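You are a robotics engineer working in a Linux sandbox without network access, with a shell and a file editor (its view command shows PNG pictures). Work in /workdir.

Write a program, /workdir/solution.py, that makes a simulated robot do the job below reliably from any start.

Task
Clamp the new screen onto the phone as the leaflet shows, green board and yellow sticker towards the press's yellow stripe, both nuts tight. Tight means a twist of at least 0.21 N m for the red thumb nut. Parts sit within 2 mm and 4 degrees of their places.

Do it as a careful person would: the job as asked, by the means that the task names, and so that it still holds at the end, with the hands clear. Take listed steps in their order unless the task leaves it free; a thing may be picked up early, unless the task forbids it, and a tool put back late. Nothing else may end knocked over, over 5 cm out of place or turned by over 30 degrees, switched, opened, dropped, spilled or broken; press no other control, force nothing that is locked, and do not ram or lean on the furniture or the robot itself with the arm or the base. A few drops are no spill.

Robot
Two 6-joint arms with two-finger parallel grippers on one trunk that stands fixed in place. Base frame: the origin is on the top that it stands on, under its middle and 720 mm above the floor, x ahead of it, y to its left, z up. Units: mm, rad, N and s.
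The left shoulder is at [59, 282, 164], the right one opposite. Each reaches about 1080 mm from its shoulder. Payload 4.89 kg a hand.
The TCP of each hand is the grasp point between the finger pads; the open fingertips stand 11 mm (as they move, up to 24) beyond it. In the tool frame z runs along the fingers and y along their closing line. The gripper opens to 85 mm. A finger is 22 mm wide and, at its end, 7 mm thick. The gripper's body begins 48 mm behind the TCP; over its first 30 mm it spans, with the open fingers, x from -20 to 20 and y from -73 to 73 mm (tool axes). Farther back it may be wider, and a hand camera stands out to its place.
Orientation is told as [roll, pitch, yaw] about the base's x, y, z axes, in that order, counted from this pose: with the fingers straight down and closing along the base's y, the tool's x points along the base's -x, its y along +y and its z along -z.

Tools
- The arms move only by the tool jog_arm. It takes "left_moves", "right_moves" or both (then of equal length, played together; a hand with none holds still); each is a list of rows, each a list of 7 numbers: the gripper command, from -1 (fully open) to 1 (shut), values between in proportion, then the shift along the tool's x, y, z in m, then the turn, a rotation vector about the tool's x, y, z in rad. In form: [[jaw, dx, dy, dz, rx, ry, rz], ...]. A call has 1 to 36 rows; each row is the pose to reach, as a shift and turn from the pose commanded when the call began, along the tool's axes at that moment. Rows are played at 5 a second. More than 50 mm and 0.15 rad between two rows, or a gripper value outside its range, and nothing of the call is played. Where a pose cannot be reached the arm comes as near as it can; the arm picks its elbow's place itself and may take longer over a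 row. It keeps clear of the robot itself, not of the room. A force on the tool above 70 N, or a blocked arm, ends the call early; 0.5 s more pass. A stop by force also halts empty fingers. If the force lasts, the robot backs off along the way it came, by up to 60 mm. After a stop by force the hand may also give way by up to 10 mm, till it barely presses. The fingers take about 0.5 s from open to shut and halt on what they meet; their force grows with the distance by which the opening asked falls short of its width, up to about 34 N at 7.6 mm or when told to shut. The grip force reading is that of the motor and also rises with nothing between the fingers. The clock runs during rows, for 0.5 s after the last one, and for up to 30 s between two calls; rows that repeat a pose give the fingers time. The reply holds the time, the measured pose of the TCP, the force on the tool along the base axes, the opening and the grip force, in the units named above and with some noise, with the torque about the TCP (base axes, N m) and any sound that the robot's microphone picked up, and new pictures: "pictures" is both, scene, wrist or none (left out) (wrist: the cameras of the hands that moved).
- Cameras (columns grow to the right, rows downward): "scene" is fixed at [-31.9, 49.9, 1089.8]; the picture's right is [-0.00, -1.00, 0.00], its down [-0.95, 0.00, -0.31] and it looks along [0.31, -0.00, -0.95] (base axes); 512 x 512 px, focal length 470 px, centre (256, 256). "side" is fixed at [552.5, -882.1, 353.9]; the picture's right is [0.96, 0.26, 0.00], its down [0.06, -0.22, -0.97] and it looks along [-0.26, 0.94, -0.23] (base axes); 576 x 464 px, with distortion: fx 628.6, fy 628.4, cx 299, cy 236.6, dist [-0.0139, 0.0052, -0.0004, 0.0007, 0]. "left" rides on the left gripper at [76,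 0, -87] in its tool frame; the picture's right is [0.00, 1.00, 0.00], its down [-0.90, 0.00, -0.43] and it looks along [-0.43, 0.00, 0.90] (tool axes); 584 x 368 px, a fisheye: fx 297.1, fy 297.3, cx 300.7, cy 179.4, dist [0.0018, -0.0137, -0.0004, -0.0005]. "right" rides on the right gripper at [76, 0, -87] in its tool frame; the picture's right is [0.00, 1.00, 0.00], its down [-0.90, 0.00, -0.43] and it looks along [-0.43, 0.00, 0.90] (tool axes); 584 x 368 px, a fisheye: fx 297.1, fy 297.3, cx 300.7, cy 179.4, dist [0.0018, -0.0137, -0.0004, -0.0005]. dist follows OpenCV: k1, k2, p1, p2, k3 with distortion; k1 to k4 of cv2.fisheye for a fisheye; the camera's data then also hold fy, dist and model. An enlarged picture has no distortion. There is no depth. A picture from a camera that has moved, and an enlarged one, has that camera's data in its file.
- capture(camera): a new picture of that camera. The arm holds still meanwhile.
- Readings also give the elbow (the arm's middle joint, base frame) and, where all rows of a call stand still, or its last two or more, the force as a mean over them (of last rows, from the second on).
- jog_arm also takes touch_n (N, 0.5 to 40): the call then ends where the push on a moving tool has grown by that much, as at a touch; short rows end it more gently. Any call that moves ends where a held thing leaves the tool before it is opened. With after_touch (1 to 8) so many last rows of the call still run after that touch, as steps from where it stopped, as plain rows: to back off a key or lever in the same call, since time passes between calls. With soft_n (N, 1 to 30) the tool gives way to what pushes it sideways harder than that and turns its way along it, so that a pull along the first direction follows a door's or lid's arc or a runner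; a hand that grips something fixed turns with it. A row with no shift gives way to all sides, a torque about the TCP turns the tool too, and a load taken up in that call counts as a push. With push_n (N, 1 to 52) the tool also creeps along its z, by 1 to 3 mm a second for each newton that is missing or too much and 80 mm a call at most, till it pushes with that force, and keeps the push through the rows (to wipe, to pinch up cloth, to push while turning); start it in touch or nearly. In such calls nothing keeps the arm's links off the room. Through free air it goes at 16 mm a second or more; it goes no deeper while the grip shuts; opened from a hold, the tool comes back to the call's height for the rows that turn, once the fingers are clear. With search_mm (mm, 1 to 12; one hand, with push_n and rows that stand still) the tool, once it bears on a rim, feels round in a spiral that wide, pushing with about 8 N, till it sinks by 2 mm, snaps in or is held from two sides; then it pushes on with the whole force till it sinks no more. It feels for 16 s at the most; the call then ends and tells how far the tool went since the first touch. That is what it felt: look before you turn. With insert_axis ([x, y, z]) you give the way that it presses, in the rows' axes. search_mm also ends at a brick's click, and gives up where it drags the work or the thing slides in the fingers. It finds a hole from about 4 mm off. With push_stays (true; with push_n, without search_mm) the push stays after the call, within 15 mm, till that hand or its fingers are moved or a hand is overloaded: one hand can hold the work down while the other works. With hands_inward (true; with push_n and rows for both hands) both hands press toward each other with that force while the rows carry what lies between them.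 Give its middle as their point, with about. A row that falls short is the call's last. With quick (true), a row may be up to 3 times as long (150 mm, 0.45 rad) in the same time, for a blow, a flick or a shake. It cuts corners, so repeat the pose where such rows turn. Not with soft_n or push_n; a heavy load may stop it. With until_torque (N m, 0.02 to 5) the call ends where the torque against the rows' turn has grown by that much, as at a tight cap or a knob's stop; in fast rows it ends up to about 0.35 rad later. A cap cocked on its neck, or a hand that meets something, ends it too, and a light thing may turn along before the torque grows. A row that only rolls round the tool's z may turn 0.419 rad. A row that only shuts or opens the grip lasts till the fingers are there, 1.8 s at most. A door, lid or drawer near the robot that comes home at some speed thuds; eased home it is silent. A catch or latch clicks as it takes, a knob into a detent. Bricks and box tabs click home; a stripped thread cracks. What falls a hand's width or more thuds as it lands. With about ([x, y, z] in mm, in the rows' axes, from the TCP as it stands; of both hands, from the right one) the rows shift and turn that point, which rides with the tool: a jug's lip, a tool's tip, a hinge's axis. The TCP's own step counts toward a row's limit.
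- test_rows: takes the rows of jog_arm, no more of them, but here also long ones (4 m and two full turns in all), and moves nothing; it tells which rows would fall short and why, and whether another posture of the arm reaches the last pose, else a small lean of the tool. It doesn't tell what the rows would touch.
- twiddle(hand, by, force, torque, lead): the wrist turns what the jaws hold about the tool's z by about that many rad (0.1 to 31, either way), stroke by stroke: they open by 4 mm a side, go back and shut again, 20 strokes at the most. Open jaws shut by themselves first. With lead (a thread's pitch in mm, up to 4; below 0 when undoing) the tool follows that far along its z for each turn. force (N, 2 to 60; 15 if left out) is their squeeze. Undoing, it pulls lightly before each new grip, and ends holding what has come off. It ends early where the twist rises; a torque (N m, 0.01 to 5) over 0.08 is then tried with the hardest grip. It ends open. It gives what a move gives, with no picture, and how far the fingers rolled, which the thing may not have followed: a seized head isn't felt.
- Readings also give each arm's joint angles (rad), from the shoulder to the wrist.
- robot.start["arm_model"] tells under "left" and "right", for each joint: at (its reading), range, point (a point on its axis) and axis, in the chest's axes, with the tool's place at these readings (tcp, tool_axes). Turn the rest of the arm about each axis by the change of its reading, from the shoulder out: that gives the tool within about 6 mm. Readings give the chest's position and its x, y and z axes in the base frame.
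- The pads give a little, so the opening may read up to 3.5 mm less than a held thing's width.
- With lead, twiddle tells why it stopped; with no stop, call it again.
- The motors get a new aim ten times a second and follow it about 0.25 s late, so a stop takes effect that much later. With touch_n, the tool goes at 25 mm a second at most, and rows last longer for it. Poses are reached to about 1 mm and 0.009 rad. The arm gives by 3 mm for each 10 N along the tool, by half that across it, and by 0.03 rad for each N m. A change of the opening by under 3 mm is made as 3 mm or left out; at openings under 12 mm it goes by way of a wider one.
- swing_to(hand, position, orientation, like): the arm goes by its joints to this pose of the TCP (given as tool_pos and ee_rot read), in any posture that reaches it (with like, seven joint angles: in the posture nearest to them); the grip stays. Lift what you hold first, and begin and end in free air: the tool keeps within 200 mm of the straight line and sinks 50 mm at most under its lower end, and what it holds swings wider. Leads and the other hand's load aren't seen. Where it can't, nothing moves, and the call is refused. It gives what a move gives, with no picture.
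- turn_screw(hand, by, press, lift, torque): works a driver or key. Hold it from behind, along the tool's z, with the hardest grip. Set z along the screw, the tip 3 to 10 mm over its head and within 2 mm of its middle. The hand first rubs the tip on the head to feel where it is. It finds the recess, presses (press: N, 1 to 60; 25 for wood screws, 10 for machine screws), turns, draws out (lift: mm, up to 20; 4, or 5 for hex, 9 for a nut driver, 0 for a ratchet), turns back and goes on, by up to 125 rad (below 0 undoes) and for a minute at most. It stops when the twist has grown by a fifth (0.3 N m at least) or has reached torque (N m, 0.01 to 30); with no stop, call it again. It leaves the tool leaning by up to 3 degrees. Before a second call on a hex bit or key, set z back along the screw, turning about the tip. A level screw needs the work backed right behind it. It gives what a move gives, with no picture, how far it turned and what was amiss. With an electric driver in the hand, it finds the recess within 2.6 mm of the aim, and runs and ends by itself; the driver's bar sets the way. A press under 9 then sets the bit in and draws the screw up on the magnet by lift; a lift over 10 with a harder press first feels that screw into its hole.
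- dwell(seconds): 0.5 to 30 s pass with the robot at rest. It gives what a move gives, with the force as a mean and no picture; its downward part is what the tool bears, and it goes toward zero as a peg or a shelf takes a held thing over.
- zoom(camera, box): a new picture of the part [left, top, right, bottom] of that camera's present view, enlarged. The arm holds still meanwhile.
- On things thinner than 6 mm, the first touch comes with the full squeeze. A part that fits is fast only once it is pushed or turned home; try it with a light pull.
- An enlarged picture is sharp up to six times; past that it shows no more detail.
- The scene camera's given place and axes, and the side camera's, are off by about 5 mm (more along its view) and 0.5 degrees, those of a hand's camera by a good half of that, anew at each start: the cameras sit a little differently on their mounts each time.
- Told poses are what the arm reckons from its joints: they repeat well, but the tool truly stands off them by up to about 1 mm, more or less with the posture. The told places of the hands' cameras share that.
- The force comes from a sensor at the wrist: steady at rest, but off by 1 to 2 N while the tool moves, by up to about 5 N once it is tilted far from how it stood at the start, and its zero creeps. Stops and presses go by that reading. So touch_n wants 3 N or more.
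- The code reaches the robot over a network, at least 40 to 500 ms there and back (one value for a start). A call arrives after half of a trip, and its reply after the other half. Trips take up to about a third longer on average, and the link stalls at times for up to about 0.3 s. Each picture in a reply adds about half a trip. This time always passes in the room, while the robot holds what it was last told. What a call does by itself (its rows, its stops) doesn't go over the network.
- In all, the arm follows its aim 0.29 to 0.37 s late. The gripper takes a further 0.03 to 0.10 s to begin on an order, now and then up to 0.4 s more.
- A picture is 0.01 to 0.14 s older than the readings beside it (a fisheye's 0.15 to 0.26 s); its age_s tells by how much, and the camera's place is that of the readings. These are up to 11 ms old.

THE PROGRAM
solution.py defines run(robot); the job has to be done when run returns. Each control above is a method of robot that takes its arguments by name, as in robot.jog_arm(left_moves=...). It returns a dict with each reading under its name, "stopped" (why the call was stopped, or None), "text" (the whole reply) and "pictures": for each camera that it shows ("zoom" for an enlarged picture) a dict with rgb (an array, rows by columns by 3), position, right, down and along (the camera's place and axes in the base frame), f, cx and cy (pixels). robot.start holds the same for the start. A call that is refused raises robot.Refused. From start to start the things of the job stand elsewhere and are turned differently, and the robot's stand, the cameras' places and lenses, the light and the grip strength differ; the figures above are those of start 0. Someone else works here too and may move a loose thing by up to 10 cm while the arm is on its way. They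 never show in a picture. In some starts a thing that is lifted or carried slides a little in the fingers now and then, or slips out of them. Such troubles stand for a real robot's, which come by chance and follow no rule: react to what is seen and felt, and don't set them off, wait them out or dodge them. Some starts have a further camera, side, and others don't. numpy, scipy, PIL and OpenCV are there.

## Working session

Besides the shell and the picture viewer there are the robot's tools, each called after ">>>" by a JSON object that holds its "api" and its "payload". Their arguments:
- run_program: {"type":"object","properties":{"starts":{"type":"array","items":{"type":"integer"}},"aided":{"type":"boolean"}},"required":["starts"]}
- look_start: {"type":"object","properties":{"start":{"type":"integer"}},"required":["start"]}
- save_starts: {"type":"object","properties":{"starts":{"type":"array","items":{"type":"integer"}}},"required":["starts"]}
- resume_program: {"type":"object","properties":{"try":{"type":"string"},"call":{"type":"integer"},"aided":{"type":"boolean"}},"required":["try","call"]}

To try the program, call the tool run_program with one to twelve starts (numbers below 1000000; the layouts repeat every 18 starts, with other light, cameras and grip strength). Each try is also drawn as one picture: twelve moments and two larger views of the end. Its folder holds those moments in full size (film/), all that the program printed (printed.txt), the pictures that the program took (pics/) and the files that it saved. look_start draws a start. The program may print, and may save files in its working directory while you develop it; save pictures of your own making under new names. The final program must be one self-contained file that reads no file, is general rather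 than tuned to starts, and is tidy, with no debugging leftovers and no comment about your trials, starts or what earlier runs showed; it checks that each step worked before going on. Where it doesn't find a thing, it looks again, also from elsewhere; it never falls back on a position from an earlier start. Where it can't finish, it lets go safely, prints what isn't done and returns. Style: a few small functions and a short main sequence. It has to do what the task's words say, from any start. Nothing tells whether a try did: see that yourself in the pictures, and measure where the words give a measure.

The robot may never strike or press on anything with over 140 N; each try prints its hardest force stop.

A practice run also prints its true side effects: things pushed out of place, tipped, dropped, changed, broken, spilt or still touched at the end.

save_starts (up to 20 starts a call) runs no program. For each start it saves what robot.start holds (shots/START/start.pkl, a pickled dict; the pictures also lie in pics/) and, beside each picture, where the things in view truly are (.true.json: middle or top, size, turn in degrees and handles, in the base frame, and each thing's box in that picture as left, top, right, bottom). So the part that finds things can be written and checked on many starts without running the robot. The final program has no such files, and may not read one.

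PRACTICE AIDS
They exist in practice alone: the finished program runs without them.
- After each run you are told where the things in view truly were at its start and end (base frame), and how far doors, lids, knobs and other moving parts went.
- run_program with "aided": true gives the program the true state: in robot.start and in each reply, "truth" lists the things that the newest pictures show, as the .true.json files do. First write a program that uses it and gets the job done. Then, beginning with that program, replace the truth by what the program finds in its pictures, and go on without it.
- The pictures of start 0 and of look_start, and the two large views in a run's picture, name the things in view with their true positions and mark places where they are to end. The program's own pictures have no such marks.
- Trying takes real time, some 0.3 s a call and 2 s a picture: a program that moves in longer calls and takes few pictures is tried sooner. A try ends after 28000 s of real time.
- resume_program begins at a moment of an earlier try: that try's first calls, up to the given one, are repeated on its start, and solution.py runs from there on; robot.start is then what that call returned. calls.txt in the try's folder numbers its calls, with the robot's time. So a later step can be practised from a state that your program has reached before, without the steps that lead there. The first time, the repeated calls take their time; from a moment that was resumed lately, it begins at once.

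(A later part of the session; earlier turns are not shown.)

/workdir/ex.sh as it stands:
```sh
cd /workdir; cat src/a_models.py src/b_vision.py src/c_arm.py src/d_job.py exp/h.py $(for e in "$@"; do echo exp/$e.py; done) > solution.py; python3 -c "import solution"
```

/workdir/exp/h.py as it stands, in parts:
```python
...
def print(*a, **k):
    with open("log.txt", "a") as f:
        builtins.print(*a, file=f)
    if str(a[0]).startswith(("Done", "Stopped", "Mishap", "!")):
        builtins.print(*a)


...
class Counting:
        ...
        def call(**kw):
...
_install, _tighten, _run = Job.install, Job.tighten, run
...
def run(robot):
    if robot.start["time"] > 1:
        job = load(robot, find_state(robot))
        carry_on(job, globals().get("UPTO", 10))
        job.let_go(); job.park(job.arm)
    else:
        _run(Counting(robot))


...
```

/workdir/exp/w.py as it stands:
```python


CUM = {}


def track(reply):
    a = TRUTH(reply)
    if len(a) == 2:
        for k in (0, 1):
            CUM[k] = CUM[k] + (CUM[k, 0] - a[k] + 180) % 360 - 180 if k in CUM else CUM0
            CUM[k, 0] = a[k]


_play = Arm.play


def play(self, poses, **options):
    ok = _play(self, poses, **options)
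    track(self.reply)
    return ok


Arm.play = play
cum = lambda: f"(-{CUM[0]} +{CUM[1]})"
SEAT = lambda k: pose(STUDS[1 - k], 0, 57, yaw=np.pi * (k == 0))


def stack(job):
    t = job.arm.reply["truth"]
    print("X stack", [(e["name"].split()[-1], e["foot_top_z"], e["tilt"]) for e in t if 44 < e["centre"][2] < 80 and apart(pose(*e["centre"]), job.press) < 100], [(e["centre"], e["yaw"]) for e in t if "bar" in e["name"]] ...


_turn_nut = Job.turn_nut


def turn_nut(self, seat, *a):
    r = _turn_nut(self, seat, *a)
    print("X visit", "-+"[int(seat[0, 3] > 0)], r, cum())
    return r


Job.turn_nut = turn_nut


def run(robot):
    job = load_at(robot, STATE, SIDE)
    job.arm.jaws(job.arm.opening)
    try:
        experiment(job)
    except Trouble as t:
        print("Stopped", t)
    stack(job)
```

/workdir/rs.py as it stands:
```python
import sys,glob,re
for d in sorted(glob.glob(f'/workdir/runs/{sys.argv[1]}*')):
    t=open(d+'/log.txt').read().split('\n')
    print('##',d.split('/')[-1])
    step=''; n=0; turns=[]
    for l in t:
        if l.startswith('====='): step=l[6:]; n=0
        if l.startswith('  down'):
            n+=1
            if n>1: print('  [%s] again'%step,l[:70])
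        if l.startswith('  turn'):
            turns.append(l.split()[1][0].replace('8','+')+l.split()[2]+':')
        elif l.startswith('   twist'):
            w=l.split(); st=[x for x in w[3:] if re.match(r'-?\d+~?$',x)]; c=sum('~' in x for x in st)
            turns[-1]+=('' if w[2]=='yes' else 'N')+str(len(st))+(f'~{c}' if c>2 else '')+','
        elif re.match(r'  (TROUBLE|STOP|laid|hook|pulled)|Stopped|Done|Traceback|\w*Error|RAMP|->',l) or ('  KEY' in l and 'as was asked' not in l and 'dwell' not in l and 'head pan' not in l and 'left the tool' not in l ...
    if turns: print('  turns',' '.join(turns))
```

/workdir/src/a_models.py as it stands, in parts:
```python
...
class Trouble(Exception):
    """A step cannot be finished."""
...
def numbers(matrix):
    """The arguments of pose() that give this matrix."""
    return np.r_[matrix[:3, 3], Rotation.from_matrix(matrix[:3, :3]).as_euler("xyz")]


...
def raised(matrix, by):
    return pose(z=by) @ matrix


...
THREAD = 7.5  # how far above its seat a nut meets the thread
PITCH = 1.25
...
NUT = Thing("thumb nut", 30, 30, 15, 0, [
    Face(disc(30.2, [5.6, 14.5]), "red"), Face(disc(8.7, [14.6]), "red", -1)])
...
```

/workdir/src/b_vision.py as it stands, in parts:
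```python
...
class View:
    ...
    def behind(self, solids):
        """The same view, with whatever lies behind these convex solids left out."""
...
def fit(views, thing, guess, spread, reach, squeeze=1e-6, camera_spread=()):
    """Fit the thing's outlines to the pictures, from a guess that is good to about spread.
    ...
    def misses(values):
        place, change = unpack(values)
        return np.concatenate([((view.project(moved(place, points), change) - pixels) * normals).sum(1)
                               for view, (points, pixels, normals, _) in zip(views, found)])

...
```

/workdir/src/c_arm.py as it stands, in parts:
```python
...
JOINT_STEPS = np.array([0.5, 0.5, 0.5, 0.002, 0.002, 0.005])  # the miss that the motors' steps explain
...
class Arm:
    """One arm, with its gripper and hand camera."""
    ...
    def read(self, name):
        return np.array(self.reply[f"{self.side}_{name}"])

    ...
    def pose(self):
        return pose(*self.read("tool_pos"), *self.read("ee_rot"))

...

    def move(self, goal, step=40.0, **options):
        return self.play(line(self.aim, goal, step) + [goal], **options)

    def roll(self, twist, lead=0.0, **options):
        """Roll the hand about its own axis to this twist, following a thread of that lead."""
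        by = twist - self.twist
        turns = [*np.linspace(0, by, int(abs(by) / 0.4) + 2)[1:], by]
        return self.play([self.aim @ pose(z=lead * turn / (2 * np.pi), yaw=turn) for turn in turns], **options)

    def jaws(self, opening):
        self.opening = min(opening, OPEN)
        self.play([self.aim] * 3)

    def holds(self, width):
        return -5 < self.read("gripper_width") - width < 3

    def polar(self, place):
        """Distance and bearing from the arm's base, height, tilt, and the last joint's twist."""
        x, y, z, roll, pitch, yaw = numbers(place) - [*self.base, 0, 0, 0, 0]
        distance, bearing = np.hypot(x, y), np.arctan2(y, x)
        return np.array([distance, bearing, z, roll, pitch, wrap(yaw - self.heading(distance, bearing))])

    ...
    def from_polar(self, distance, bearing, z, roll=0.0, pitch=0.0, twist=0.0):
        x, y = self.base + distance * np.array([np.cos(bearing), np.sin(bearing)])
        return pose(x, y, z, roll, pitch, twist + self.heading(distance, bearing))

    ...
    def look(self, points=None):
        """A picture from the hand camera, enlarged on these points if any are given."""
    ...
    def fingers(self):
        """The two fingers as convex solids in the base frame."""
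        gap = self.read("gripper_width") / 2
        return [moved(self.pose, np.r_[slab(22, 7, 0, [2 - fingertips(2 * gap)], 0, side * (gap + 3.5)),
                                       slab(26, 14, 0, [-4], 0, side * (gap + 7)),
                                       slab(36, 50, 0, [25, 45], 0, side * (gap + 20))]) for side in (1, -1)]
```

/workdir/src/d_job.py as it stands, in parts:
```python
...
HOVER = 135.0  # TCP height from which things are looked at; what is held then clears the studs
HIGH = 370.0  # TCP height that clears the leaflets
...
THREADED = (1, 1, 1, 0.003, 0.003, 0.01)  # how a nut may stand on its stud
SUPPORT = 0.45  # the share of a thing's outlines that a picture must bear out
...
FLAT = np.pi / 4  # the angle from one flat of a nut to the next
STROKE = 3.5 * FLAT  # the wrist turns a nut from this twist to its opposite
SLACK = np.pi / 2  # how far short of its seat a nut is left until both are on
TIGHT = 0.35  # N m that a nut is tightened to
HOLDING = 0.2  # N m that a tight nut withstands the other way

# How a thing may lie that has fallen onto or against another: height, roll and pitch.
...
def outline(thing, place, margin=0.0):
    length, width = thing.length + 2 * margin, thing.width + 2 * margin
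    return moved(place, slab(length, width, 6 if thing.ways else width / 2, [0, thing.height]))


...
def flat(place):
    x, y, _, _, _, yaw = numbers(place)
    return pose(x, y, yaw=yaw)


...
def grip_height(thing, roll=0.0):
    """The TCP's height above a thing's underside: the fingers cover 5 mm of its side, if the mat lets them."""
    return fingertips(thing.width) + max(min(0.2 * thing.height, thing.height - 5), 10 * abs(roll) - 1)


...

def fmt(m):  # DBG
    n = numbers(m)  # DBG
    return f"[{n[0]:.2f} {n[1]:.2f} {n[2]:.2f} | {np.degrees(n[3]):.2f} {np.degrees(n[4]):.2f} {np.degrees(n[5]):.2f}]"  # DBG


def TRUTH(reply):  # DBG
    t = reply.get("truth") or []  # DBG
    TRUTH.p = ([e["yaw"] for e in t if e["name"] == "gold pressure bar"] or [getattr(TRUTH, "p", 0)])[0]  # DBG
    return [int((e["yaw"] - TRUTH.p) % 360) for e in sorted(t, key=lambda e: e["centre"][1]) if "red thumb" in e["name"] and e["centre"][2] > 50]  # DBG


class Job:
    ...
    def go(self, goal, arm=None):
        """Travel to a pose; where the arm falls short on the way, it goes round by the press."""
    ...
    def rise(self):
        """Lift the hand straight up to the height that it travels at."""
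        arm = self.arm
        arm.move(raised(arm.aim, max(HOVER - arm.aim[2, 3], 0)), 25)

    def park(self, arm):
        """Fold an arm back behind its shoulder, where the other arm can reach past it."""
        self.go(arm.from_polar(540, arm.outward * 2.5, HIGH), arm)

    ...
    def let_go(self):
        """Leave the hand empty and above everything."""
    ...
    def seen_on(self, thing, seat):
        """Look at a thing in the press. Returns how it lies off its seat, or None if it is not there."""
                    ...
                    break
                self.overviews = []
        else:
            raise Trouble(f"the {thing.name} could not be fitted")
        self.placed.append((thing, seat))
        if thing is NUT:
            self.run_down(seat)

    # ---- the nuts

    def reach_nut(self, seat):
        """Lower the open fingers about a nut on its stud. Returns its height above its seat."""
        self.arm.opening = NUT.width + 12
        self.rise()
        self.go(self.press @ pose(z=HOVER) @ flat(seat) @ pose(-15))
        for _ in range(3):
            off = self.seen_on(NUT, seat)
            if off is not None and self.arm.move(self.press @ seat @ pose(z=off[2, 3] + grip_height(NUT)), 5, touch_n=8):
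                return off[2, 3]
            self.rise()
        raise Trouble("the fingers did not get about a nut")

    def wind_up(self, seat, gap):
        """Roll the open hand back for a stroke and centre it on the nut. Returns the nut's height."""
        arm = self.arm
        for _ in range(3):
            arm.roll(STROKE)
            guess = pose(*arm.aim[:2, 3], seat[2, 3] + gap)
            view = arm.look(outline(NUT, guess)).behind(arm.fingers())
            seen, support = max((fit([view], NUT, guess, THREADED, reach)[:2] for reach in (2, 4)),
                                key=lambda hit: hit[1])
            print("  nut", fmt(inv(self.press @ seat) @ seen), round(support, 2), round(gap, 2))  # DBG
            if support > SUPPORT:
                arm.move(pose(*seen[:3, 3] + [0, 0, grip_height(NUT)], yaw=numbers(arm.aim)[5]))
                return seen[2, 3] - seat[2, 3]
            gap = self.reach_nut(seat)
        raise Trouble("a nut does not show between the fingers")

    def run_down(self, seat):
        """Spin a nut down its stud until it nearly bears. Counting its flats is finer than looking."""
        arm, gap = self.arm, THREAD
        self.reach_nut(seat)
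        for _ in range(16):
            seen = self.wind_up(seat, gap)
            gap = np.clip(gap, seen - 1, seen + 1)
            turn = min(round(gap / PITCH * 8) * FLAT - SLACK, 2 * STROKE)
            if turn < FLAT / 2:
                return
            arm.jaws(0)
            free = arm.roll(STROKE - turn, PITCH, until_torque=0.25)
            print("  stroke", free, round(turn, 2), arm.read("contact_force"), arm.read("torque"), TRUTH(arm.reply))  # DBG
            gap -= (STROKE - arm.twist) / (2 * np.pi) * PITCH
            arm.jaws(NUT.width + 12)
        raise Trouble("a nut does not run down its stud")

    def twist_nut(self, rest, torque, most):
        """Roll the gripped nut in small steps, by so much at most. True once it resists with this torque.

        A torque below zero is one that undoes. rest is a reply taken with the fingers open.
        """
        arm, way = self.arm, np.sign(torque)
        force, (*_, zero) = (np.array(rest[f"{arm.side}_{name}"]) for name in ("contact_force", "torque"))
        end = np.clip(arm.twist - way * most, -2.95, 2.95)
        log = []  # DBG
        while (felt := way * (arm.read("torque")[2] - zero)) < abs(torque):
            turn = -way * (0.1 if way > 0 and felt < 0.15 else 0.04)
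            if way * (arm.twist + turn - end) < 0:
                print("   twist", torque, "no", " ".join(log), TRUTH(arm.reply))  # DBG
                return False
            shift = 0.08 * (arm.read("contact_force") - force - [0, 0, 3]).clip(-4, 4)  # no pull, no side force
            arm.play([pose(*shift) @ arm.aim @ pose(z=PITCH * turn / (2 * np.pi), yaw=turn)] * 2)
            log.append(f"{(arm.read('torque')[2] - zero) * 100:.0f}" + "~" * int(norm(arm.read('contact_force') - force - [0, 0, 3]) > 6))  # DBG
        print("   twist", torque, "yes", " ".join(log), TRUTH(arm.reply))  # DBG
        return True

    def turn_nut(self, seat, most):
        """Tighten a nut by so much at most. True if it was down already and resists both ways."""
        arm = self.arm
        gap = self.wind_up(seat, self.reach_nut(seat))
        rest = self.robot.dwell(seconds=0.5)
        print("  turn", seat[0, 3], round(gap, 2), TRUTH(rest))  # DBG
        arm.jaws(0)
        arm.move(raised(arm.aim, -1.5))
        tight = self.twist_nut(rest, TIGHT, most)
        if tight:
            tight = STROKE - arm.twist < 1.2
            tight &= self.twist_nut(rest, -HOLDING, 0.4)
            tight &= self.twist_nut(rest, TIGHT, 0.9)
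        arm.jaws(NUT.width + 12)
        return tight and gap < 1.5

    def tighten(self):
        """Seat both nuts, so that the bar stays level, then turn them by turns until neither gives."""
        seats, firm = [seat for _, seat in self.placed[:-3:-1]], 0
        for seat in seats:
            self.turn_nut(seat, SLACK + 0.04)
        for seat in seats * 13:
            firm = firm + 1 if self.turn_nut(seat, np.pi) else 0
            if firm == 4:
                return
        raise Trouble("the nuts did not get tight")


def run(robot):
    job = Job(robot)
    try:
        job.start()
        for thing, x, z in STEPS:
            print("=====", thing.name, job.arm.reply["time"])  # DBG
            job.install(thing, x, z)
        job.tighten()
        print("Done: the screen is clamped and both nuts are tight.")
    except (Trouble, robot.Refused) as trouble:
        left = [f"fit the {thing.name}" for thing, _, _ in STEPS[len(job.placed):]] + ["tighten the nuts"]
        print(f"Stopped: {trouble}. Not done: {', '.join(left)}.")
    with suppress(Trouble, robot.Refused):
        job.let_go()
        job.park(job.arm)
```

```bash
cd /workdir && cp -r src src_old60 && python3 - <<'E'
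p='src/c_arm.py'; s=open(p).read()
old=s[s.index("    def play(self, poses, **options):"):s.index("    def move(self, goal")]
new='''    def play(self, poses, **options):
        """Run through the poses. False if the arm was stopped or fell short."""
        chunks = [poses[first:first + 24] for first in range(0, len(poses), 24)]
        return all(self.arrived(self.robot.jog_arm(**self.rows(chunk), **options), chunk[-1]) for chunk in chunks)

    def arrived(self, reply, goal):
        """Take in the reply to a move. False if the arm was stopped or fell short."""
        self.reply = reply
        miss = numbers(inv(goal) @ self.pose)
        if reply["stopped"] or norm(miss[:3]) > 4 or norm(miss[3:]) > 0.04:
            self.aim = self.pose
            return False
        # Rows count from the commanded pose, which is not told: it is reckoned from the misses.
        self.aim = goal @ pose(*miss - 0.75 * miss.clip(-JOINT_STEPS, JOINT_STEPS))
        return True

'''
s=s.replace(old,new)
open(p,'w').write(s)

p='src/d_job.py'; s=open(p).read()
s=s.replace("SLACK = np.pi / 2  # how far short of its seat a nut is left until both are on\n","")
s=s.replace("HOLDING = 0.2  # N m that a tight nut withstands the other way\n","")
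old=s[s.index("    # ---- the nuts"):s.index("def run(robot):")]
new='''    # ---- the nuts

    def reach_nut(self, seat):
        """Lower the open fingers about a nut on its stud. Returns its height above its seat."""
        arm = self.arm
        arm.opening = NUT.width + 12
        self.rise()
        self.go(self.press @ pose(z=HOVER) @ flat(seat) @ pose(-15))
        for _ in range(3):
            off = self.seen_on(NUT, seat)
            if off is not None and arm.move(self.press @ raised(seat, off[2, 3] + grip_height(NUT)), 5, touch_n=8):
                return off[2, 3]
            self.rise()
        raise Trouble("the fingers did not get about a nut")

    def run_down(self, seat):
        """Spin a nut down its stud to one flat short of its seat. Counting flats is finer than looking."""
        arm, gap = self.arm, THREAD
        self.reach_nut(seat)
        for _ in range(16):
            seen = wind_up(arm, STROKE, seat[2, 3] + gap)
            if seen is None:
                self.reach_nut(seat)
                continue
            gap = np.clip(gap, seen - seat[2, 3] - 1, seen - seat[2, 3] + 1)
            turn = min((round(gap / PITCH * 8) - 1) * FLAT, 2 * STROKE)
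            if turn <= 0:
                return
            arm.jaws(0)
            free = arm.roll(STROKE - turn, PITCH, until_torque=0.25)
            print("  stroke", free, round(turn, 2), arm.read("contact_force"), arm.read("torque"), TRUTH(arm.reply))  # DBG
            gap -= (STROKE - arm.twist) / (2 * np.pi) * PITCH
            arm.jaws(NUT.width + 12)
        raise Trouble("a nut does not run down its stud")

    def both(self, opening, steps):
        """Give both hands this opening and each a small step, in one call."""
        goals, rows = [], {}
        for arm, (shift, turn) in zip(self.arms, steps):
            arm.opening = opening
            goals.append(pose(*shift) @ arm.aim @ pose(z=-PITCH * turn / (2 * np.pi), yaw=-turn))
            rows.update(arm.rows(goals[-1:] * 2))
        reply = self.robot.jog_arm(**rows)
        for arm, goal in zip(self.arms, goals):
            arm.arrived(reply, goal)

    def readings(self, name):
        return np.array([arm.read(name) for arm in self.arms])

    def turn_nuts(self):
        """One stroke of both hands. Returns how far they rolled till both nuts resisted.

        A nut resists if it bears the full twist, or pries the fingers apart with its corners.
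        """
        still = [((0, 0, 0), 0)] * 2
        self.both(NUT.width + 12, still)
        rest, zero = self.readings("contact_force"), self.readings("torque")[:, 2]
        self.both(0, still)
        self.both(0, [((0, 0, -1.5), 0)] * 2)
        if not all(arm.holds(NUT.width) for arm in self.arms):
            raise Trouble("a nut is not between the fingers")
        narrowest, rolled, resists = NUT.width, np.zeros(2), np.zeros(2, bool)
        log = []  # DBG
        while not resists.all() and rolled.max() < STROKE:
            twist, width = self.readings("torque")[:, 2] - zero, self.readings("gripper_width")
            narrowest = np.minimum(narrowest, width)
            resists |= (twist > TIGHT) | (width > narrowest + 1)
            log.append((twist, width, norm(self.readings("contact_force") - rest - [0, 0, 3], axis=1) > 6, TRUTH(self.arm.reply)[::-1]))  # DBG
            turns = np.where(twist < 0.15, 0.1, 0.04) * ~resists
            shifts = 0.08 * (self.readings("contact_force") - rest - [0, 0, 3]).clip(-4, 4)  # no pull, no side force
            self.both(0, zip(shifts, turns))
            rolled += turns
        for k in (0, 1):  # DBG
            print("  both", "+-"[k], resists[k], rolled[k].round(2), " ".join(f"{t[k] * 100:.0f}" + "~" * int(c[k]) + (f"/{w[k]}" if w[k] > 28 else "") for t, w, c, _ in log), log[0][3][k:k + 1], TRUTH(self.arm.reply)[::-1][k:k + 1])  # DBG
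        self.both(NUT.width + 12, still)
        return rolled.max()

    def tighten(self):
        """Turn both nuts at once, one in each hand, which keeps the bar level and the press still."""
        nuts = sorted((self.press @ seat for thing, seat in self.placed if thing is NUT), key=lambda nut: -nut[1, 3])
        height = nuts[0][2, 3]
        self.rise()
        for arm, nut in sorted(zip(self.arms, nuts), key=lambda pair: pair[0] is not self.arm):
            arm.opening = NUT.width + 12
            self.go(arm.from_polar(*arm.polar(nut)[:2], HOVER), arm)
            if not arm.move(raised(arm.aim, height + grip_height(NUT) - HOVER), 5, touch_n=8):
                raise Trouble("the fingers did not get about a nut")
        firm = 0
        for _ in range(8):
            for arm, twist in zip(self.arms, (0, STROKE)):  # so that each camera swings on its own side
                wind_up(arm, twist, height)
            firm = firm + 1 if self.turn_nuts() < 1.5 * FLAT else 0
            if firm == 2:
                return
        raise Trouble("the nuts did not get tight")

    def withdraw(self):
        """Let go, and take both hands away."""
        for self.arm in sorted(self.arms, key=lambda arm: arm is not self.arm):
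            with suppress(Trouble, self.robot.Refused):
                self.let_go()
                self.park(self.arm, self.arm.twist)


'''
s=s.replace(old,new)
s=s.replace('''    def park(self, arm):
        """Fold an arm back behind its shoulder, where the other arm can reach past it."""
        self.go(arm.from_polar(540, arm.outward * 2.5, HIGH), arm)''','''    def park(self, arm, twist=0.0):
        """Fold an arm back behind its shoulder, where the other arm can reach past it."""
        self.go(arm.from_polar(540, arm.outward * 2.5, HIGH, twist=twist), arm)''')
s=s.replace('''    with suppress(Trouble, robot.Refused):
        job.let_go()
        job.park(job.arm)''','''    job.withdraw()''')
s=s.replace('''def fmt(m):  # DBG''','''def wind_up(arm, twist, height):
    """Roll an open hand back for a stroke and centre it on its nut. Returns the nut's height, if it shows."""
    arm.roll(twist)
    guess = pose(*arm.aim[:2, 3], height)
    view = arm.look(outline(NUT, guess)).behind(arm.fingers())
    seen, support = max((fit([view], NUT, guess, THREADED, reach)[:2] for reach in (2, 4)), key=lambda hit: hit[1])
    print("  nut", arm.side, fmt(inv(guess) @ seen), round(support, 2), round(height, 2))  # DBG
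    if support < SUPPORT:
        return None
    arm.move(pose(*seen[:3, 3] + [0, 0, grip_height(NUT)], yaw=numbers(arm.aim)[5]))
    return seen[2, 3]


def fmt(m):  # DBG''')
open(p,'w').write(s)
E
sed -i 's/job.let_go(); job.park(job.arm)/job.withdraw()/' exp/h.py
cat > exp/v.py <<'E'

STATE, SIDE, CUM0 = "/workdir/runs/056_start69/state_9.pkl", "right", 2070
_arrived = Arm.arrived


def arrived(self, reply, goal):
    track(reply)
    return _arrived(self, reply, goal)


Arm.arrived = arrived
_turn_nuts = Job.turn_nuts


def turn_nuts(self):
    r = _turn_nuts(self)
    print("X stroke", cum())
    return r


Job.turn_nuts = turn_nuts


def experiment(job):
    _tighten(job)
    stack(job)
    job.withdraw()
    print("X end", cum())
E
python3 - <<'E'
s=open('/workdir/exp/w.py').read()
i=s.index('_turn_nut = '); j=s.index('def run(robot)')
open('/workdir/exp/w.py','w').write(s[:i]+s[j:])
E
bash ex.sh w v
```

```text
(no output)
```

>>> {"api": "resume_program", "payload": {"try": "056_start69", "call": 501, "aided": true}}

```text
start 69: the program ran to its end; ended at 1207 s after 104 calls; force stops 0; side effects: none; picture: runs/061_start69/film.png
truly, at the start (base frame, mm): red press pad middle [210.0, 303.0, 3.0], turned -73.0 degrees; white phone body middle [381.0, 252.0, 4.0], turned -22.0 degrees; new phone screen middle [419.0, -8.0, 10.0], turned -96.0 degrees; blue press pad middle [147.0, -187.0, 3.0], turned 90.0 degrees; gold pressure bar middle [325.0, 61.0, 5.0], turned -91.0 degrees; white collar middle [136.0, 71.0, 5.0], turned -17.0 degrees; white collar middle [403.0, -213.0, 5.0], turned 106.0 degrees; red thumb nut middle [405.0, 100.0, 8.0], turned 127.0 degrees; red thumb nut middle [327.0, -115.0, 8.0], turned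 65.0 degrees; screen press leaflet middle [574.0, 10.0, 133.0], turned -90.0 degrees; small white monitor middle [455.0, -435.0, 43.0], turned -90.0 degrees; black thumb nut middle [373.0, -330.0, 8.0], turned -90.0 degrees; screen rest middle [419.0, -8.0, 4.0], turned -96.0 degrees; monitor rest middle [455.0, -435.0, 9.0], turned -90.0 degrees; short orange spacer middle [380.0, -407.0, 10.0], turned -90.0 degrees; black thumb nut middle [315.0, -330.0, 8.0], turned -90.0 degrees
truly, at the end (base frame, mm): red press pad middle [211.0, 13.0, 19.0], turned -96.0 degrees; white phone body middle [210.0, 12.0, 26.0], turned -96.0 degrees; new phone screen middle [211.0, 12.0, 30.0], turned -96.0 degrees; blue press pad middle [210.0, 12.0, 35.0], turned 84.0 degrees; gold pressure bar middle [209.0, 12.0, 43.0], turned -96.0 degrees; white collar middle [201.0, -72.0, 52.0], turned 153.0 degrees; white collar middle [219.0, 98.0, 52.0], turned 175.0 degrees; red thumb nut middle [201.0, -73.0, 64.0], turned -35.0 degrees; red thumb nut middle [219.0, 98.0, 64.0], turned -178.0 degrees
```

```bash
cd /workdir; grep -E "^X|both|nut |Stopped|STOP" runs/061*/log.txt | cut -c1-300
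```

```text
  nut left [-0.19 -0.13 0.36 | 0.00 -0.00 0.00] 0.82 57.0
  nut right [-0.15 0.40 0.66 | 0.00 -0.01 0.01] 0.73 57.0
  both + False 2.78 2/28.8 3/28.8 3/28.8 2/28.8 2/28.8 3/28.1 2/28.1 -1/28.1 3/28.1 2/28.1 3/28.1 4/28.1 0/28.1 3/28.1 2/28.1 3/28.1 2/28.1 4/28.1 4/28.1 10/28.1 4/28.1 5/28.1 5~/28.1 13~/28.1 18/28.1 24/28.1 16~/28.1 22/28.1 23~/28.3 19~/28.3 23~/28.3 14~/28.3 [78] [284]
  both - False 2.78 1 4 5 3 3 2 4 4 -1 1 2 3 -1 3 2 5 4 2 3 5 2 2 -1~ 12/28.1 16/28.1 17~/28.1 16~/28.1 19~/28.1 17/28.1 17/28.1 22/28.1 13/28.3 [224] [73]
X stroke (-2220 +2224)
  nut left [-1.31 0.61 -0.16 | -0.01 -0.01 -0.01] 0.78 57.0
  nut right [-1.13 -0.75 0.73 | 0.01 0.00 0.00] 0.7 57.0
  both + True 0.48 -8/29.3 -13/28.3 20/28.1 20~/28.1 24~/28.1 20/28.3 22/28.3 24/28.8 15~/28.8 16/29.3 [286] [282]
  both - True 0.66 -6/29.5 -5/29.3 -2/28.1 13~/28.1 22/28.3 15/28.3 25/28.8 21/28.8 13/28.8 12~/29.5 [74] [68]
X stroke (-2225 +2227)
  nut left [-0.81 2.38 0.02 | -0.01 -0.00 0.02] 0.75 57.0
  nut right [-5.22 1.80 0.34 | 0.00 0.00 0.01] 0.7 57.0
  both + True 0.54 -2/29.5 -13~/29.3 -5~/28.3 19~ 15~/28.1 31~/28.1 27~/28.1 21~/28.3 17/28.3 18/28.8 13/28.8 15~/28.8 [283] [278]
  both - True 0.8 10/30.0 -4~/30.0 10~/29.5 -16~/28.8 -10/28.1 29~/28.1 23~/28.1 21~/28.1 19/28.3 21/28.3 13/28.8 21/29.3 [69] [61]
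X stroke (-2233 +2231)
X stack [('collar', [48.0, 57.0], 0), ('collar', [48.0, 57.0], 0), ('nut', [57.0, 72.0], 0), ('nut', [57.0, 72.0], 0)] [([209.0, 12.0, 43.0], -96.0)]
X end (-2233 +2231)
X stack [('collar', [48.0, 57.0], 0), ('collar', [48.0, 57.0], 0), ('nut', [57.0, 72.0], 0), ('nut', [57.0, 72.0], 0)] [([209.0, 12.0, 43.0], -96.0)]
```

```bash
cd /workdir && python3 - <<'E'
p='src/d_job.py'; s=open(p).read()
i=s.index("    def turn_nuts(self):"); j=s.index("    def withdraw")
s=s[:i]+s[i:j].replace("NUT.width + 12","WIDE")+s[j:]
s=s.replace("TIGHT = 0.35","WIDE = NUT.width + 24  # an opening that leaves a nut room if the press shifts\nTIGHT = 0.35")
s=s.replace("""    view = arm.look(outline(NUT, guess)).behind(arm.fingers())
    seen, support = max((fit([view], NUT, guess, THREADED, reach)[:2] for reach in (2, 4)), key=lambda hit: hit[1])
""","""    view = arm.look(outline(NUT, guess, margin=4)).behind(arm.fingers())
    seen, support = max((fit([view], NUT, guess, THREADED, reach)[:2] for reach in (2, 4, 9)), key=lambda hit: hit[1])
""")
open(p,'w').write(s)
p='rs.py'; s=open(p).read()
s=s.replace("re.match(r'  (TROUBLE","re.match(r'  (both|TROUBLE").replace("l[:260 if l.startswith('RAMP') else 130]","(l[:22]+' ..'+l[22:][-90:] if l.startswith('  both') else l[:130])").replace("('[%s]'%step if l.startswith('  ') else '')","('[%s]'%step if l.startswith('  ') and 'both' not in l else '')")
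open(p,'w').write(s)
E
bash ex.sh; cat rs.py | tail -4
```

```text
            w=l.split(); st=[x for x in w[3:] if re.match(r'-?\d+~?$',x)]; c=sum('~' in x for x in st)
            turns[-1]+=('' if w[2]=='yes' else 'N')+str(len(st))+(f'~{c}' if c>2 else '')+','
        elif re.match(r'  (both|TROUBLE|STOP|laid|hook|pulled)|Stopped|Done|Traceback|\w*Error|RAMP|->',l) or ('  KEY' in l and 'as was asked' not in l and 'dwell' not in l and 'head pan' not in l and 'left the tool' not in l) or '  stroke False' in l or (l.startswith('  plan') and int(l.split()[2])>=30): print(('[%s]'%step if l.startswith('  ') and 'both' not in l else '')+(l[:22]+' ..'+l[22:][-90:] if l.startswith('  both') else l[:130]))
    if turns: print('  turns',' '.join(turns))
```

>>> {"api": "run_program", "payload": {"starts": [40,50,36,38,39,41], "aided": true}}

```text
start 40: the program ran to its end; ended at 1150 s after 502 calls; force stops 0; side effects: none; picture: runs/062_start40/film.png
truly, at the start (base frame, mm): red press pad middle [75.0, 137.0, 3.0], turned -51.0 degrees; white phone body middle [367.0, 285.0, 4.0], turned -67.0 degrees; new phone screen middle [423.0, -19.0, 10.0], turned -89.0 degrees; blue press pad middle [107.0, -113.0, 3.0], turned -86.0 degrees; gold pressure bar middle [342.0, 161.0, 5.0], turned 178.0 degrees; white collar middle [371.0, 92.0, 5.0], turned 42.0 degrees; white collar middle [319.0, 73.0, 5.0], turned 157.0 degrees; red thumb nut middle [414.0, -214.0, 8.0], turned 76.0 degrees; red thumb nut middle [353.0, -158.0, 8.0], turned 17.0 degrees; screen press leaflet middle [575.0, -16.0, 133.0], turned -93.0 degrees; black thumb nut middle [373.0, -330.0, 8.0], turned -90.0 degrees; small white monitor middle [455.0, -435.0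, 43.0], turned -90.0 degrees; black thumb nut middle [315.0, -330.0, 8.0], turned -90.0 degrees; monitor rest middle [455.0, -435.0, 9.0], turned -90.0 degrees; short orange spacer middle [380.0, -407.0, 10.0], turned -90.0 degrees; gold board clamp middle [255.0, -329.0, 4.0], turned -90.0 degrees
truly, at the end (base frame, mm): red press pad middle [221.0, 9.0, 19.0], turned -90.0 degrees; white phone body middle [221.0, 9.0, 26.0], turned -90.0 degrees; new phone screen middle [221.0, 9.0, 30.0], turned -90.0 degrees; blue press pad middle [220.0, 9.0, 35.0], turned -90.0 degrees; gold pressure bar middle [220.0, 10.0, 43.0], turned 90.0 degrees; white collar middle [221.0, -76.0, 52.0], turned -156.0 degrees; white collar middle [220.0, 95.0, 52.0], turned -37.0 degrees; red thumb nut middle [221.0, -76.0, 64.0], turned -102.0 degrees; red thumb nut middle [220.0, 96.0, 64.0], turned 103.0 degrees
Done: the screen is clamped and both nuts are tight.

start 50: the program ran to its end; ended at 1085 s after 524 calls; force stops 0; side effects: none; picture: runs/062_start50/film.png
truly, at the start (base frame, mm): red press pad middle [204.0, 342.0, 3.0], turned -60.0 degrees; white phone body middle [372.0, 296.0, 4.0], turned 175.0 degrees; new phone screen middle [357.0, 64.0, 10.0], turned -80.0 degrees; blue press pad middle [13.0, -134.0, 3.0], turned 148.0 degrees; gold pressure bar middle [291.0, 185.0, 5.0], turned -6.0 degrees; white collar middle [331.0, -278.0, 5.0], turned -76.0 degrees; white collar middle [336.0, -64.0, 5.0], turned 85.0 degrees; red thumb nut middle [244.0, -174.0, 8.0], turned 142.0 degrees; red thumb nut middle [339.0, -201.0, 8.0], turned 172.0 degrees; screen press leaflet middle [579.0, -66.0, 133.0], turned -91.0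 degrees; black thumb nut middle [373.0, -330.0, 8.0], turned -90.0 degrees; small white monitor middle [455.0, -435.0, 43.0], turned -90.0 degrees; black thumb nut middle [315.0, -330.0, 8.0], turned -90.0 degrees
truly, at the end (base frame, mm): red press pad middle [214.0, 9.0, 19.0], turned -92.0 degrees; white phone body middle [214.0, 9.0, 26.0], turned -92.0 degrees; new phone screen middle [214.0, 9.0, 30.0], turned -92.0 degrees; blue press pad middle [214.0, 10.0, 35.0], turned 88.0 degrees; gold pressure bar middle [214.0, 9.0, 43.0], turned -92.0 degrees; white collar middle [218.0, 95.0, 52.0], turned 12.0 degrees; white collar middle [210.0, -76.0, 52.0], turned -69.0 degrees; red thumb nut middle [211.0, -77.0, 64.0], turned 179.0 degrees; red thumb nut middle [218.0, 95.0, 64.0], turned -43.0 degrees
Done: the screen is clamped and both nuts are tight.

start 36: the program ran to its end; ended at 1162 s after 547 calls; force stops 0; side effects: none; picture: runs/062_start36/film.png
truly, at the start (base frame, mm): red press pad middle [136.0, 119.0, 3.0], turned 15.0 degrees; white phone body middle [415.0, 293.0, 4.0], turned -160.0 degrees; new phone screen middle [474.0, 66.0, 10.0], turned -89.0 degrees; blue press pad middle [303.0, -157.0, 3.0], turned -74.0 degrees; gold pressure bar middle [382.0, 63.0, 5.0], turned -84.0 degrees; white collar middle [388.0, -180.0, 5.0], turned 31.0 degrees; white collar middle [173.0, -42.0, 5.0], turned 117.0 degrees; red thumb nut middle [521.0, -155.0, 8.0], turned 83.0 degrees; red thumb nut middle [386.0, -127.0, 8.0], turned -69.0 degrees; screen press leaflet middle [627.0, 135.0, 133.0], turned -91.0 degrees; small white monitor middle [505.0, -385.0, 43.0], turned -90.0 degrees; black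 thumb nut middle [423.0, -280.0, 8.0], turned -90.0 degrees; monitor rest middle [505.0, -385.0, 9.0], turned -90.0 degrees; short orange spacer middle [430.0, -357.0, 10.0], turned -90.0 degrees; black thumb nut middle [365.0, -280.0, 8.0], turned -90.0 degrees; long black spacer middle [430.0, -425.0, 28.0], turned -90.0 degrees
truly, at the end (base frame, mm): red press pad middle [271.0, 60.0, 19.0], turned -89.0 degrees; white phone body middle [271.0, 59.0, 26.0], turned -90.0 degrees; new phone screen middle [271.0, 60.0, 30.0], turned -90.0 degrees; blue press pad middle [271.0, 60.0, 35.0], turned -90.0 degrees; gold pressure bar middle [271.0, 60.0, 43.0], turned -90.0 degrees; white collar middle [270.0, 145.0, 52.0], turned 63.0 degrees; white collar middle [271.0, -26.0, 52.0], turned -65.0 degrees; red thumb nut middle [270.0, 145.0, 64.0], turned 123.0 degrees; red thumb nut middle [272.0, -27.0, 64.0], turned -14.0 degrees
Mishap: the left arm stopped in row 23 (left hand): the held thing left the tool; the commanded pose is now the measured one.
Done: the screen is clamped and both nuts are tight.

start 38: the program ran to its end; ended at 1096 s after 531 calls; force stops 0; side effects: none; picture: runs/062_start38/film.png
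truly, at the start (base frame, mm): red press pad middle [42.0, 244.0, 3.0], turned 162.0 degrees; white phone body middle [326.0, 254.0, 4.0], turned -165.0 degrees; new phone screen middle [420.0, -31.0, 10.0], turned -99.0 degrees; blue press pad middle [97.0, -158.0, 3.0], turned 73.0 degrees; gold pressure bar middle [323.0, 35.0, 5.0], turned -95.0 degrees; white collar middle [354.0, -225.0, 5.0], turned 172.0 degrees; white collar middle [109.0, 74.0, 5.0], turned 108.0 degrees; red thumb nut middle [321.0, -159.0, 8.0], turned -93.0 degrees; red thumb nut middle [417.0, -247.0, 8.0], turned -122.0 degrees; screen press leaflet middle [582.0, -81.0, 133.0], turned -89.0 degrees; black thumb nut middle [373.0, -330.0, 8.0], turned -90.0 degrees; small white monitor middle [455.0, -435.0, 43.0], turned -90.0 degrees; black thumb nut middle [315.0, -330.0, 8.0], turned -90.0 degrees; monitor rest middle [455.0, -435.0, 9.0], turned -90.0 degrees; short orange spacer middle [380.0, -407.0, 10.0], turned -90.0 degrees
truly, at the end (base frame, mm): red press pad middle [220.0, 10.0, 19.0], turned 90.0 degrees; white phone body middle [220.0, 10.0, 26.0], turned -90.0 degrees; new phone screen middle [220.0, 10.0, 30.0], turned -90.0 degrees; blue press pad middle [220.0, 10.0, 35.0], turned 90.0 degrees; gold pressure bar middle [220.0, 10.0, 43.0], turned -90.0 degrees; white collar middle [220.0, 96.0, 52.0], turned -112.0 degrees; white collar middle [220.0, -75.0, 52.0], turned -87.0 degrees; red thumb nut middle [220.0, 96.0, 64.0], turned 16.0 degrees; red thumb nut middle [220.0, -76.0, 64.0], turned 57.0 degrees
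Done: the screen is clamped and both nuts are tight.

start 39: the program ran to its end; ended at 1008 s after 372 calls; force stops 0; side effects: none; picture: runs/062_start39/film.png
truly, at the start (base frame, mm): red press pad middle [274.0, 212.0, 3.0], turned 95.0 degrees; white phone body middle [435.0, 291.0, 4.0], turned 143.0 degrees; new phone screen middle [466.0, -11.0, 10.0], turned -93.0 degrees; blue press pad middle [283.0, -194.0, 3.0], turned -83.0 degrees; gold pressure bar middle [368.0, -21.0, 5.0], turned -93.0 degrees; white collar middle [492.0, -148.0, 5.0], turned -131.0 degrees; white collar middle [410.0, -265.0, 5.0], turned 163.0 degrees; red thumb nut middle [412.0, -194.0, 8.0], turned -14.0 degrees; red thumb nut middle [35.0, -89.0, 8.0], turned 58.0 degrees; screen press leaflet middle [623.0, 48.0, 133.0], turned -89.0 degrees; small white monitor middle [505.0, -435.0, 43.0], turned -90.0 degrees; screen rest middle [466.0, -11.0, 4.0], turned -93.0 degrees; monitor rest middle [505.0, -435.0, 9.0], turned -90.0 degrees; long black spacer middle [430.0, -475.0, 28.0], turned -90.0 degrees; short orange spacer middle [430.0, -407.0, 10.0], turned -90.0 degrees; black thumb nut middle [423.0, -330.0, 8.0], turned -90.0 degrees
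truly, at the end (base frame, mm): red press pad middle [272.0, 10.0, 19.0], turned 90.0 degrees; white phone body middle [272.0, 10.0, 26.0], turned -90.0 degrees; new phone screen middle [418.0, 1.0, 2.0], turned -88.0 degrees; blue press pad middle [272.0, 10.0, 33.0], turned -90.0 degrees; gold pressure bar middle [334.0, 3.0, 15.0], turned -90.0 degrees; white collar middle [492.0, -148.0, 5.0], turned -131.0 degrees; white collar middle [410.0, -265.0, 5.0], turned 163.0 degrees; red thumb nut middle [412.0, -194.0, 8.0], turned -14.0 degrees; red thumb nut middle [35.0, -89.0, 8.0], turned 58.0 degrees
Mishap: the left arm stopped in row 6 (left hand): the held thing left the tool; the commanded pose is now the measured one.
Mishap: the phone body is not in the fingers.
Mishap: the phone body is not in the fingers.
Mishap: the left arm stopped in row 6 (left hand): the held thing left the tool; the commanded pose is now the measured one.
Mishap: the fingers missed the screen.
Mishap: the fingers met something beside the pressure bar.
Mishap: the fingers met something beside the pressure bar.
Mishap: the pressure bar is not in the fingers.
Stopped: the right arm stopped in row 3 (right hand): the held thing left the tool; the commanded pose is now the measured one. Not done: fit the pressure bar, fit the collar, fit the collar, fit the thumb nut, fit the thumb nut, tighten the nuts.

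start 41: the program ran to its end; ended at 928 s after 486 calls; force stops 0; side effects: none; picture: runs/062_start41/film.png
truly, at the start (base frame, mm): red press pad middle [101.0, 166.0, 3.0], turned -79.0 degrees; white phone body middle [276.0, 273.0, 4.0], turned 94.0 degrees; new phone screen middle [465.0, 82.0, 10.0], turned -89.0 degrees; blue press pad middle [96.0, -140.0, 3.0], turned 51.0 degrees; gold pressure bar middle [382.0, 198.0, 5.0], turned -87.0 degrees; white collar middle [437.0, -106.0, 5.0], turned -117.0 degrees; white collar middle [325.0, -216.0, 5.0], turned -153.0 degrees; red thumb nut middle [361.0, -59.0, 8.0], turned 80.0 degrees; red thumb nut middle [368.0, 52.0, 8.0], turned 159.0 degrees; screen press leaflet middle [614.0, -3.0, 133.0], turned -92.0 degrees; black thumb nut middle [423.0, -280.0, 8.0], turned -90.0 degrees; small white monitor middle [505.0, -385.0, 43.0], turned -90.0 degrees; black thumb nut middle [365.0, -280.0, 8.0], turned -90.0 degrees; short orange spacer middle [430.0, -357.0, 10.0], turned -90.0 degrees; screen rest middle [465.0, 82.0, 4.0], turned -89.0 degrees; monitor rest middle [505.0, -385.0, 9.0], turned -90.0 degrees
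truly, at the end (base frame, mm): red press pad middle [271.0, 59.0, 19.0], turned -90.0 degrees; white phone body middle [271.0, 60.0, 26.0], turned -90.0 degrees; new phone screen middle [271.0, 60.0, 30.0], turned -90.0 degrees; blue press pad middle [271.0, 60.0, 35.0], turned 90.0 degrees; gold pressure bar middle [271.0, 60.0, 43.0], turned -90.0 degrees; white collar middle [271.0, 145.0, 52.0], turned -58.0 degrees; white collar middle [270.0, -26.0, 52.0], turned 69.0 degrees; red thumb nut middle [270.0, -26.0, 64.0], turned 126.0 degrees; red thumb nut middle [271.0, 146.0, 64.0], turned -68.0 degrees
Done: the screen is clamped and both nuts are tight.
```

```bash
cd /workdir; python3 rs.py 062 | cut -c1-170 | head -90
```

```text
## 062_start36
[phone body 288.9]  STOP 117 jog_arm stopped in row 23 (left hand): the held thing left the tool; the commanded pose is now the measured one
[phone body 288.9]  TROUBLE the left arm stopped in row 23 (left hand): the held thing left the tool; the commanded pose is now the measured one sto
  both + True 1.6 1/30 ...1 20/30.1 15/30.1 19/30.1 15/29.7 15/29.7 14/29.0 3/28.7 20 20 24 35 29 39 11 [289] [217]
  both - True 1.7 1/30 ..17/30.1 20/30.1 24/30.1 22/30.1 20/30.1 18/29.7 17/29.7 12/29.7 5/28.7 28 29 36 [158] [82]
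  both + True 0.1 2~ 3 ..8 27 0 23 [218] [214]
  both - True 0.22 1/2 ..8.7 24 28 21 41 [82] [77]
  both + True 0.1 -16/ ..28.3 45 29 28 [214] [213]
  both - True 0.24 -1/ ..29.0 6/28.7 21 40 [77] [76]
Done: the screen is clamped and both nuts are tight.
## 062_start38
  [thumb nut 763.1] again   down False [0.06 -0.33 16.21 | -0.21 0.11 -0.13] [-0.2 -0.2 -0.1] [-
  [thumb nut 763.1] again   down False [1.09 0.11 6.67 | -0.16 -1.47 -0.13] [-1.7  0.  -0.2] [-0
  both + True 2.46 -2/ ..9.7 1/29.7 4/29.7 2/29.7 5/29.7 6/29.7 8/29.3 6/28.8 4 8 12 21 7 27 22 28 9 42 [239] [112]
  both - True 2.1 -1 1 .. 1 1 1 3 2 2 3 2 3 1 3 1 6 9 9 13 9 14 12 44 24 -1 2 21 3~ 0 [268] [149]
  both + True 0.18 -24 ..~/28.4 31 25 45 5 4 28 28 [112] [107]
  both - True 0.58 5/2 ..9.7 19~/29.9 17/29.9 13/29.9 5/29.7 -3/28.8 9 66 [149] [148]
  both + True 0.2 3/29 ...3 2/28.4 41 29 6 -1 12 6 14 33 [107] [106]
  both - True 0.6 12~/ ..29.7 22/29.9 26/29.9 21/29.9 16/29.9 16~/29.7 9/29.7 -1/28.8 -9 59 [148] [147]
Done: the screen is clamped and both nuts are tight.
## 062_start39
[phone body 227.0]  STOP 89 jog_arm stopped in row 6 (left hand): the held thing left the tool; the commanded pose is now the measured one
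[phone body 227.0]  KEY 89 jog_arm heard thud
[phone body 227.0]  TROUBLE the left arm stopped in row 6 (left hand): the held thing left the tool; the commanded pose is now the measured one stop
[phone body 227.0]  STOP 119 jog_arm stopped in row 3 (left hand): the held thing left the tool; the commanded pose is now the measured one
[phone body 227.0]  TROUBLE the phone body is not in the fingers None
[phone body 227.0]  STOP 158 jog_arm stopped in row 4 (left hand): the held thing left the tool; the commanded pose is now the measured one
[phone body 227.0]  TROUBLE the phone body is not in the fingers None
[phone body 227.0]  plan left 70 0
[phone body 227.0]  plan left 31 0
[screen 589.2]  STOP 218 jog_arm stopped in row 6 (left hand): the held thing left the tool; the commanded pose is now the measured one
[screen 589.2]  TROUBLE the left arm stopped in row 6 (left hand): the held thing left the tool; the commanded pose is now the measured one stop
[screen 589.2]  plan left 49 30
[screen 589.2]  plan left 51 30
[screen 589.2]  TROUBLE the fingers missed the screen None
  [blue pad 740.2] again   down True [0.93 0.04 -0.10 | -0.07 -0.03 0.01] [-0.2 -0.7  0.3] [0.0
[pressure bar 822.1]  plan right 39 -30
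[pressure bar 822.1]  TROUBLE the fingers met something beside the pressure bar stopped in row 7 (right hand): the force on the tool changed by as muc
[pressure bar 822.1]  plan right 40 -30
[pressure bar 822.1]  hook [0.27 0.05 -0.10 | 0.11 -0.11 -0.07] [-0.3 -0.5  0.9]
[pressure bar 822.1]  pulled [0.30 -129.72 0.10 | 0.23 -0.11 -0.07] [-0.1  1.2  2.1]
[pressure bar 822.1]  TROUBLE the fingers met something beside the pressure bar None
[pressure bar 822.1]  STOP 361 jog_arm stopped in row 3 (right hand): the held thing left the tool; the commanded pose is now the measured one
[pressure bar 822.1]  TROUBLE the pressure bar is not in the fingers stopped in row 3 (right hand): the held thing left the tool; the commanded pose i
[pressure bar 822.1]  STOP 364 jog_arm stopped in row 3 (right hand): the held thing left the tool; the commanded pose is now the measured one
Stopped: the right arm stopped in row 3 (right hand): the held thing left the tool; the commanded pose is now the measured one. No
## 062_start40
  [blue pad 360.1] again   down True [0.37 0.22 -0.37 | -0.06 -0.02 0.03] [-0.6  0.1  0.3] [0.1
  both + True 1.66 -2/ ..29.6 5/29.6 11/29.6 10/29.6 18/29.6 17/29.6 10/29.2 -4/28.6 21 13 34 43 14 6 -1 [104] [22]
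  both - True 1.72 -3/ ...9 3/28.9 2/28.9 2/28.9 1/28.9 4/28.9 4/28.9 6 8 11 18 17 21 24 31 26 19 19 39 [260] [171]
  both + True 0.1 -26/ ..28.6 41 10 [22] [21]
  both - True 0.14 -16 ../28.9 21 41 [171] [170]
  both + True 0.26 -16 ../28.6 25 25 20 31 49 [21] [13]
  both - True 0.2 -22/ ..28.9 9 43 15 16 1 [171] [168]
Done: the screen is clamped and both nuts are tight.
## 062_start41
  [thumb nut 643.1] again   down False [0.28 -0.15 7.14 | 0.13 -1.16 0.21] [-1.1 -0.3  0.2] [ 0.
  both + True 1.8 -1/3 ..0 20/30.0 17/30.0 21/30.0 26/30.0 23/29.6 20/29.6 16/29.6 14/29.2 -5/28.5 29 39 [108] [26]
  both - True 1.52 -1  ..3 4 3 2 2 2 6 5 5 4 11 17 20 18 20 23 22 24 24 37 12 15 6 11 [313] [227]
  both + True 0.24 -2/ ..29.2 8/28.9 22/28.1 46 14 [26] [25]
  both - True 0.16 26/ ..28.1 28/28.1 33/28.1 29/28.1 43/28.1 [227] [217]
  both + True 0.3 -2/2 ..9.6 10/28.9 14/28.1 52 [25] [22]
  both - True 0.14 -12 ../28.9 29/28.1 47 32 [218] [216]
Done: the screen is clamped and both nuts are tight.
## 062_start50
  both + True 1.74 3/2 .. 12/28.1 7 18 20 19 28~/28.1 40~/28.1 17/28.1 17/28.1 6~/28.1 4/28.1 26~ 13 4 7 [149] [63]
  both - True 2.3 1~ 3 ..8.1 33/28.1 19~/28.1 28/28.1 6/28.1 10~/28.1 29/28.1 34~/28.1 29~/28.1 45~/28.1 [43] [276]
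  both + True 0.38 -13 ..~/28.9 16~/28.1 32 13~/28.1 9~/28.1 37/28.1 [66] [54]
  both - True 0.04 26/ ..28.9 41/28.9 42/28.9 25~/28.9 20~/28.5 39~/28.5 [276] [273]
  both + True 0.44 1/3 ..0.0 13/29.6 -8~/28.9 -6/28.1 31~ 38/28.1 [54] [49]
  both - True 0.04 28/ ..28.1 38/28.1 28/28.1 9/28.1 23/28.1 27/28.1 [272] [270]
Done: the screen is clamped and both nuts are tight.
```

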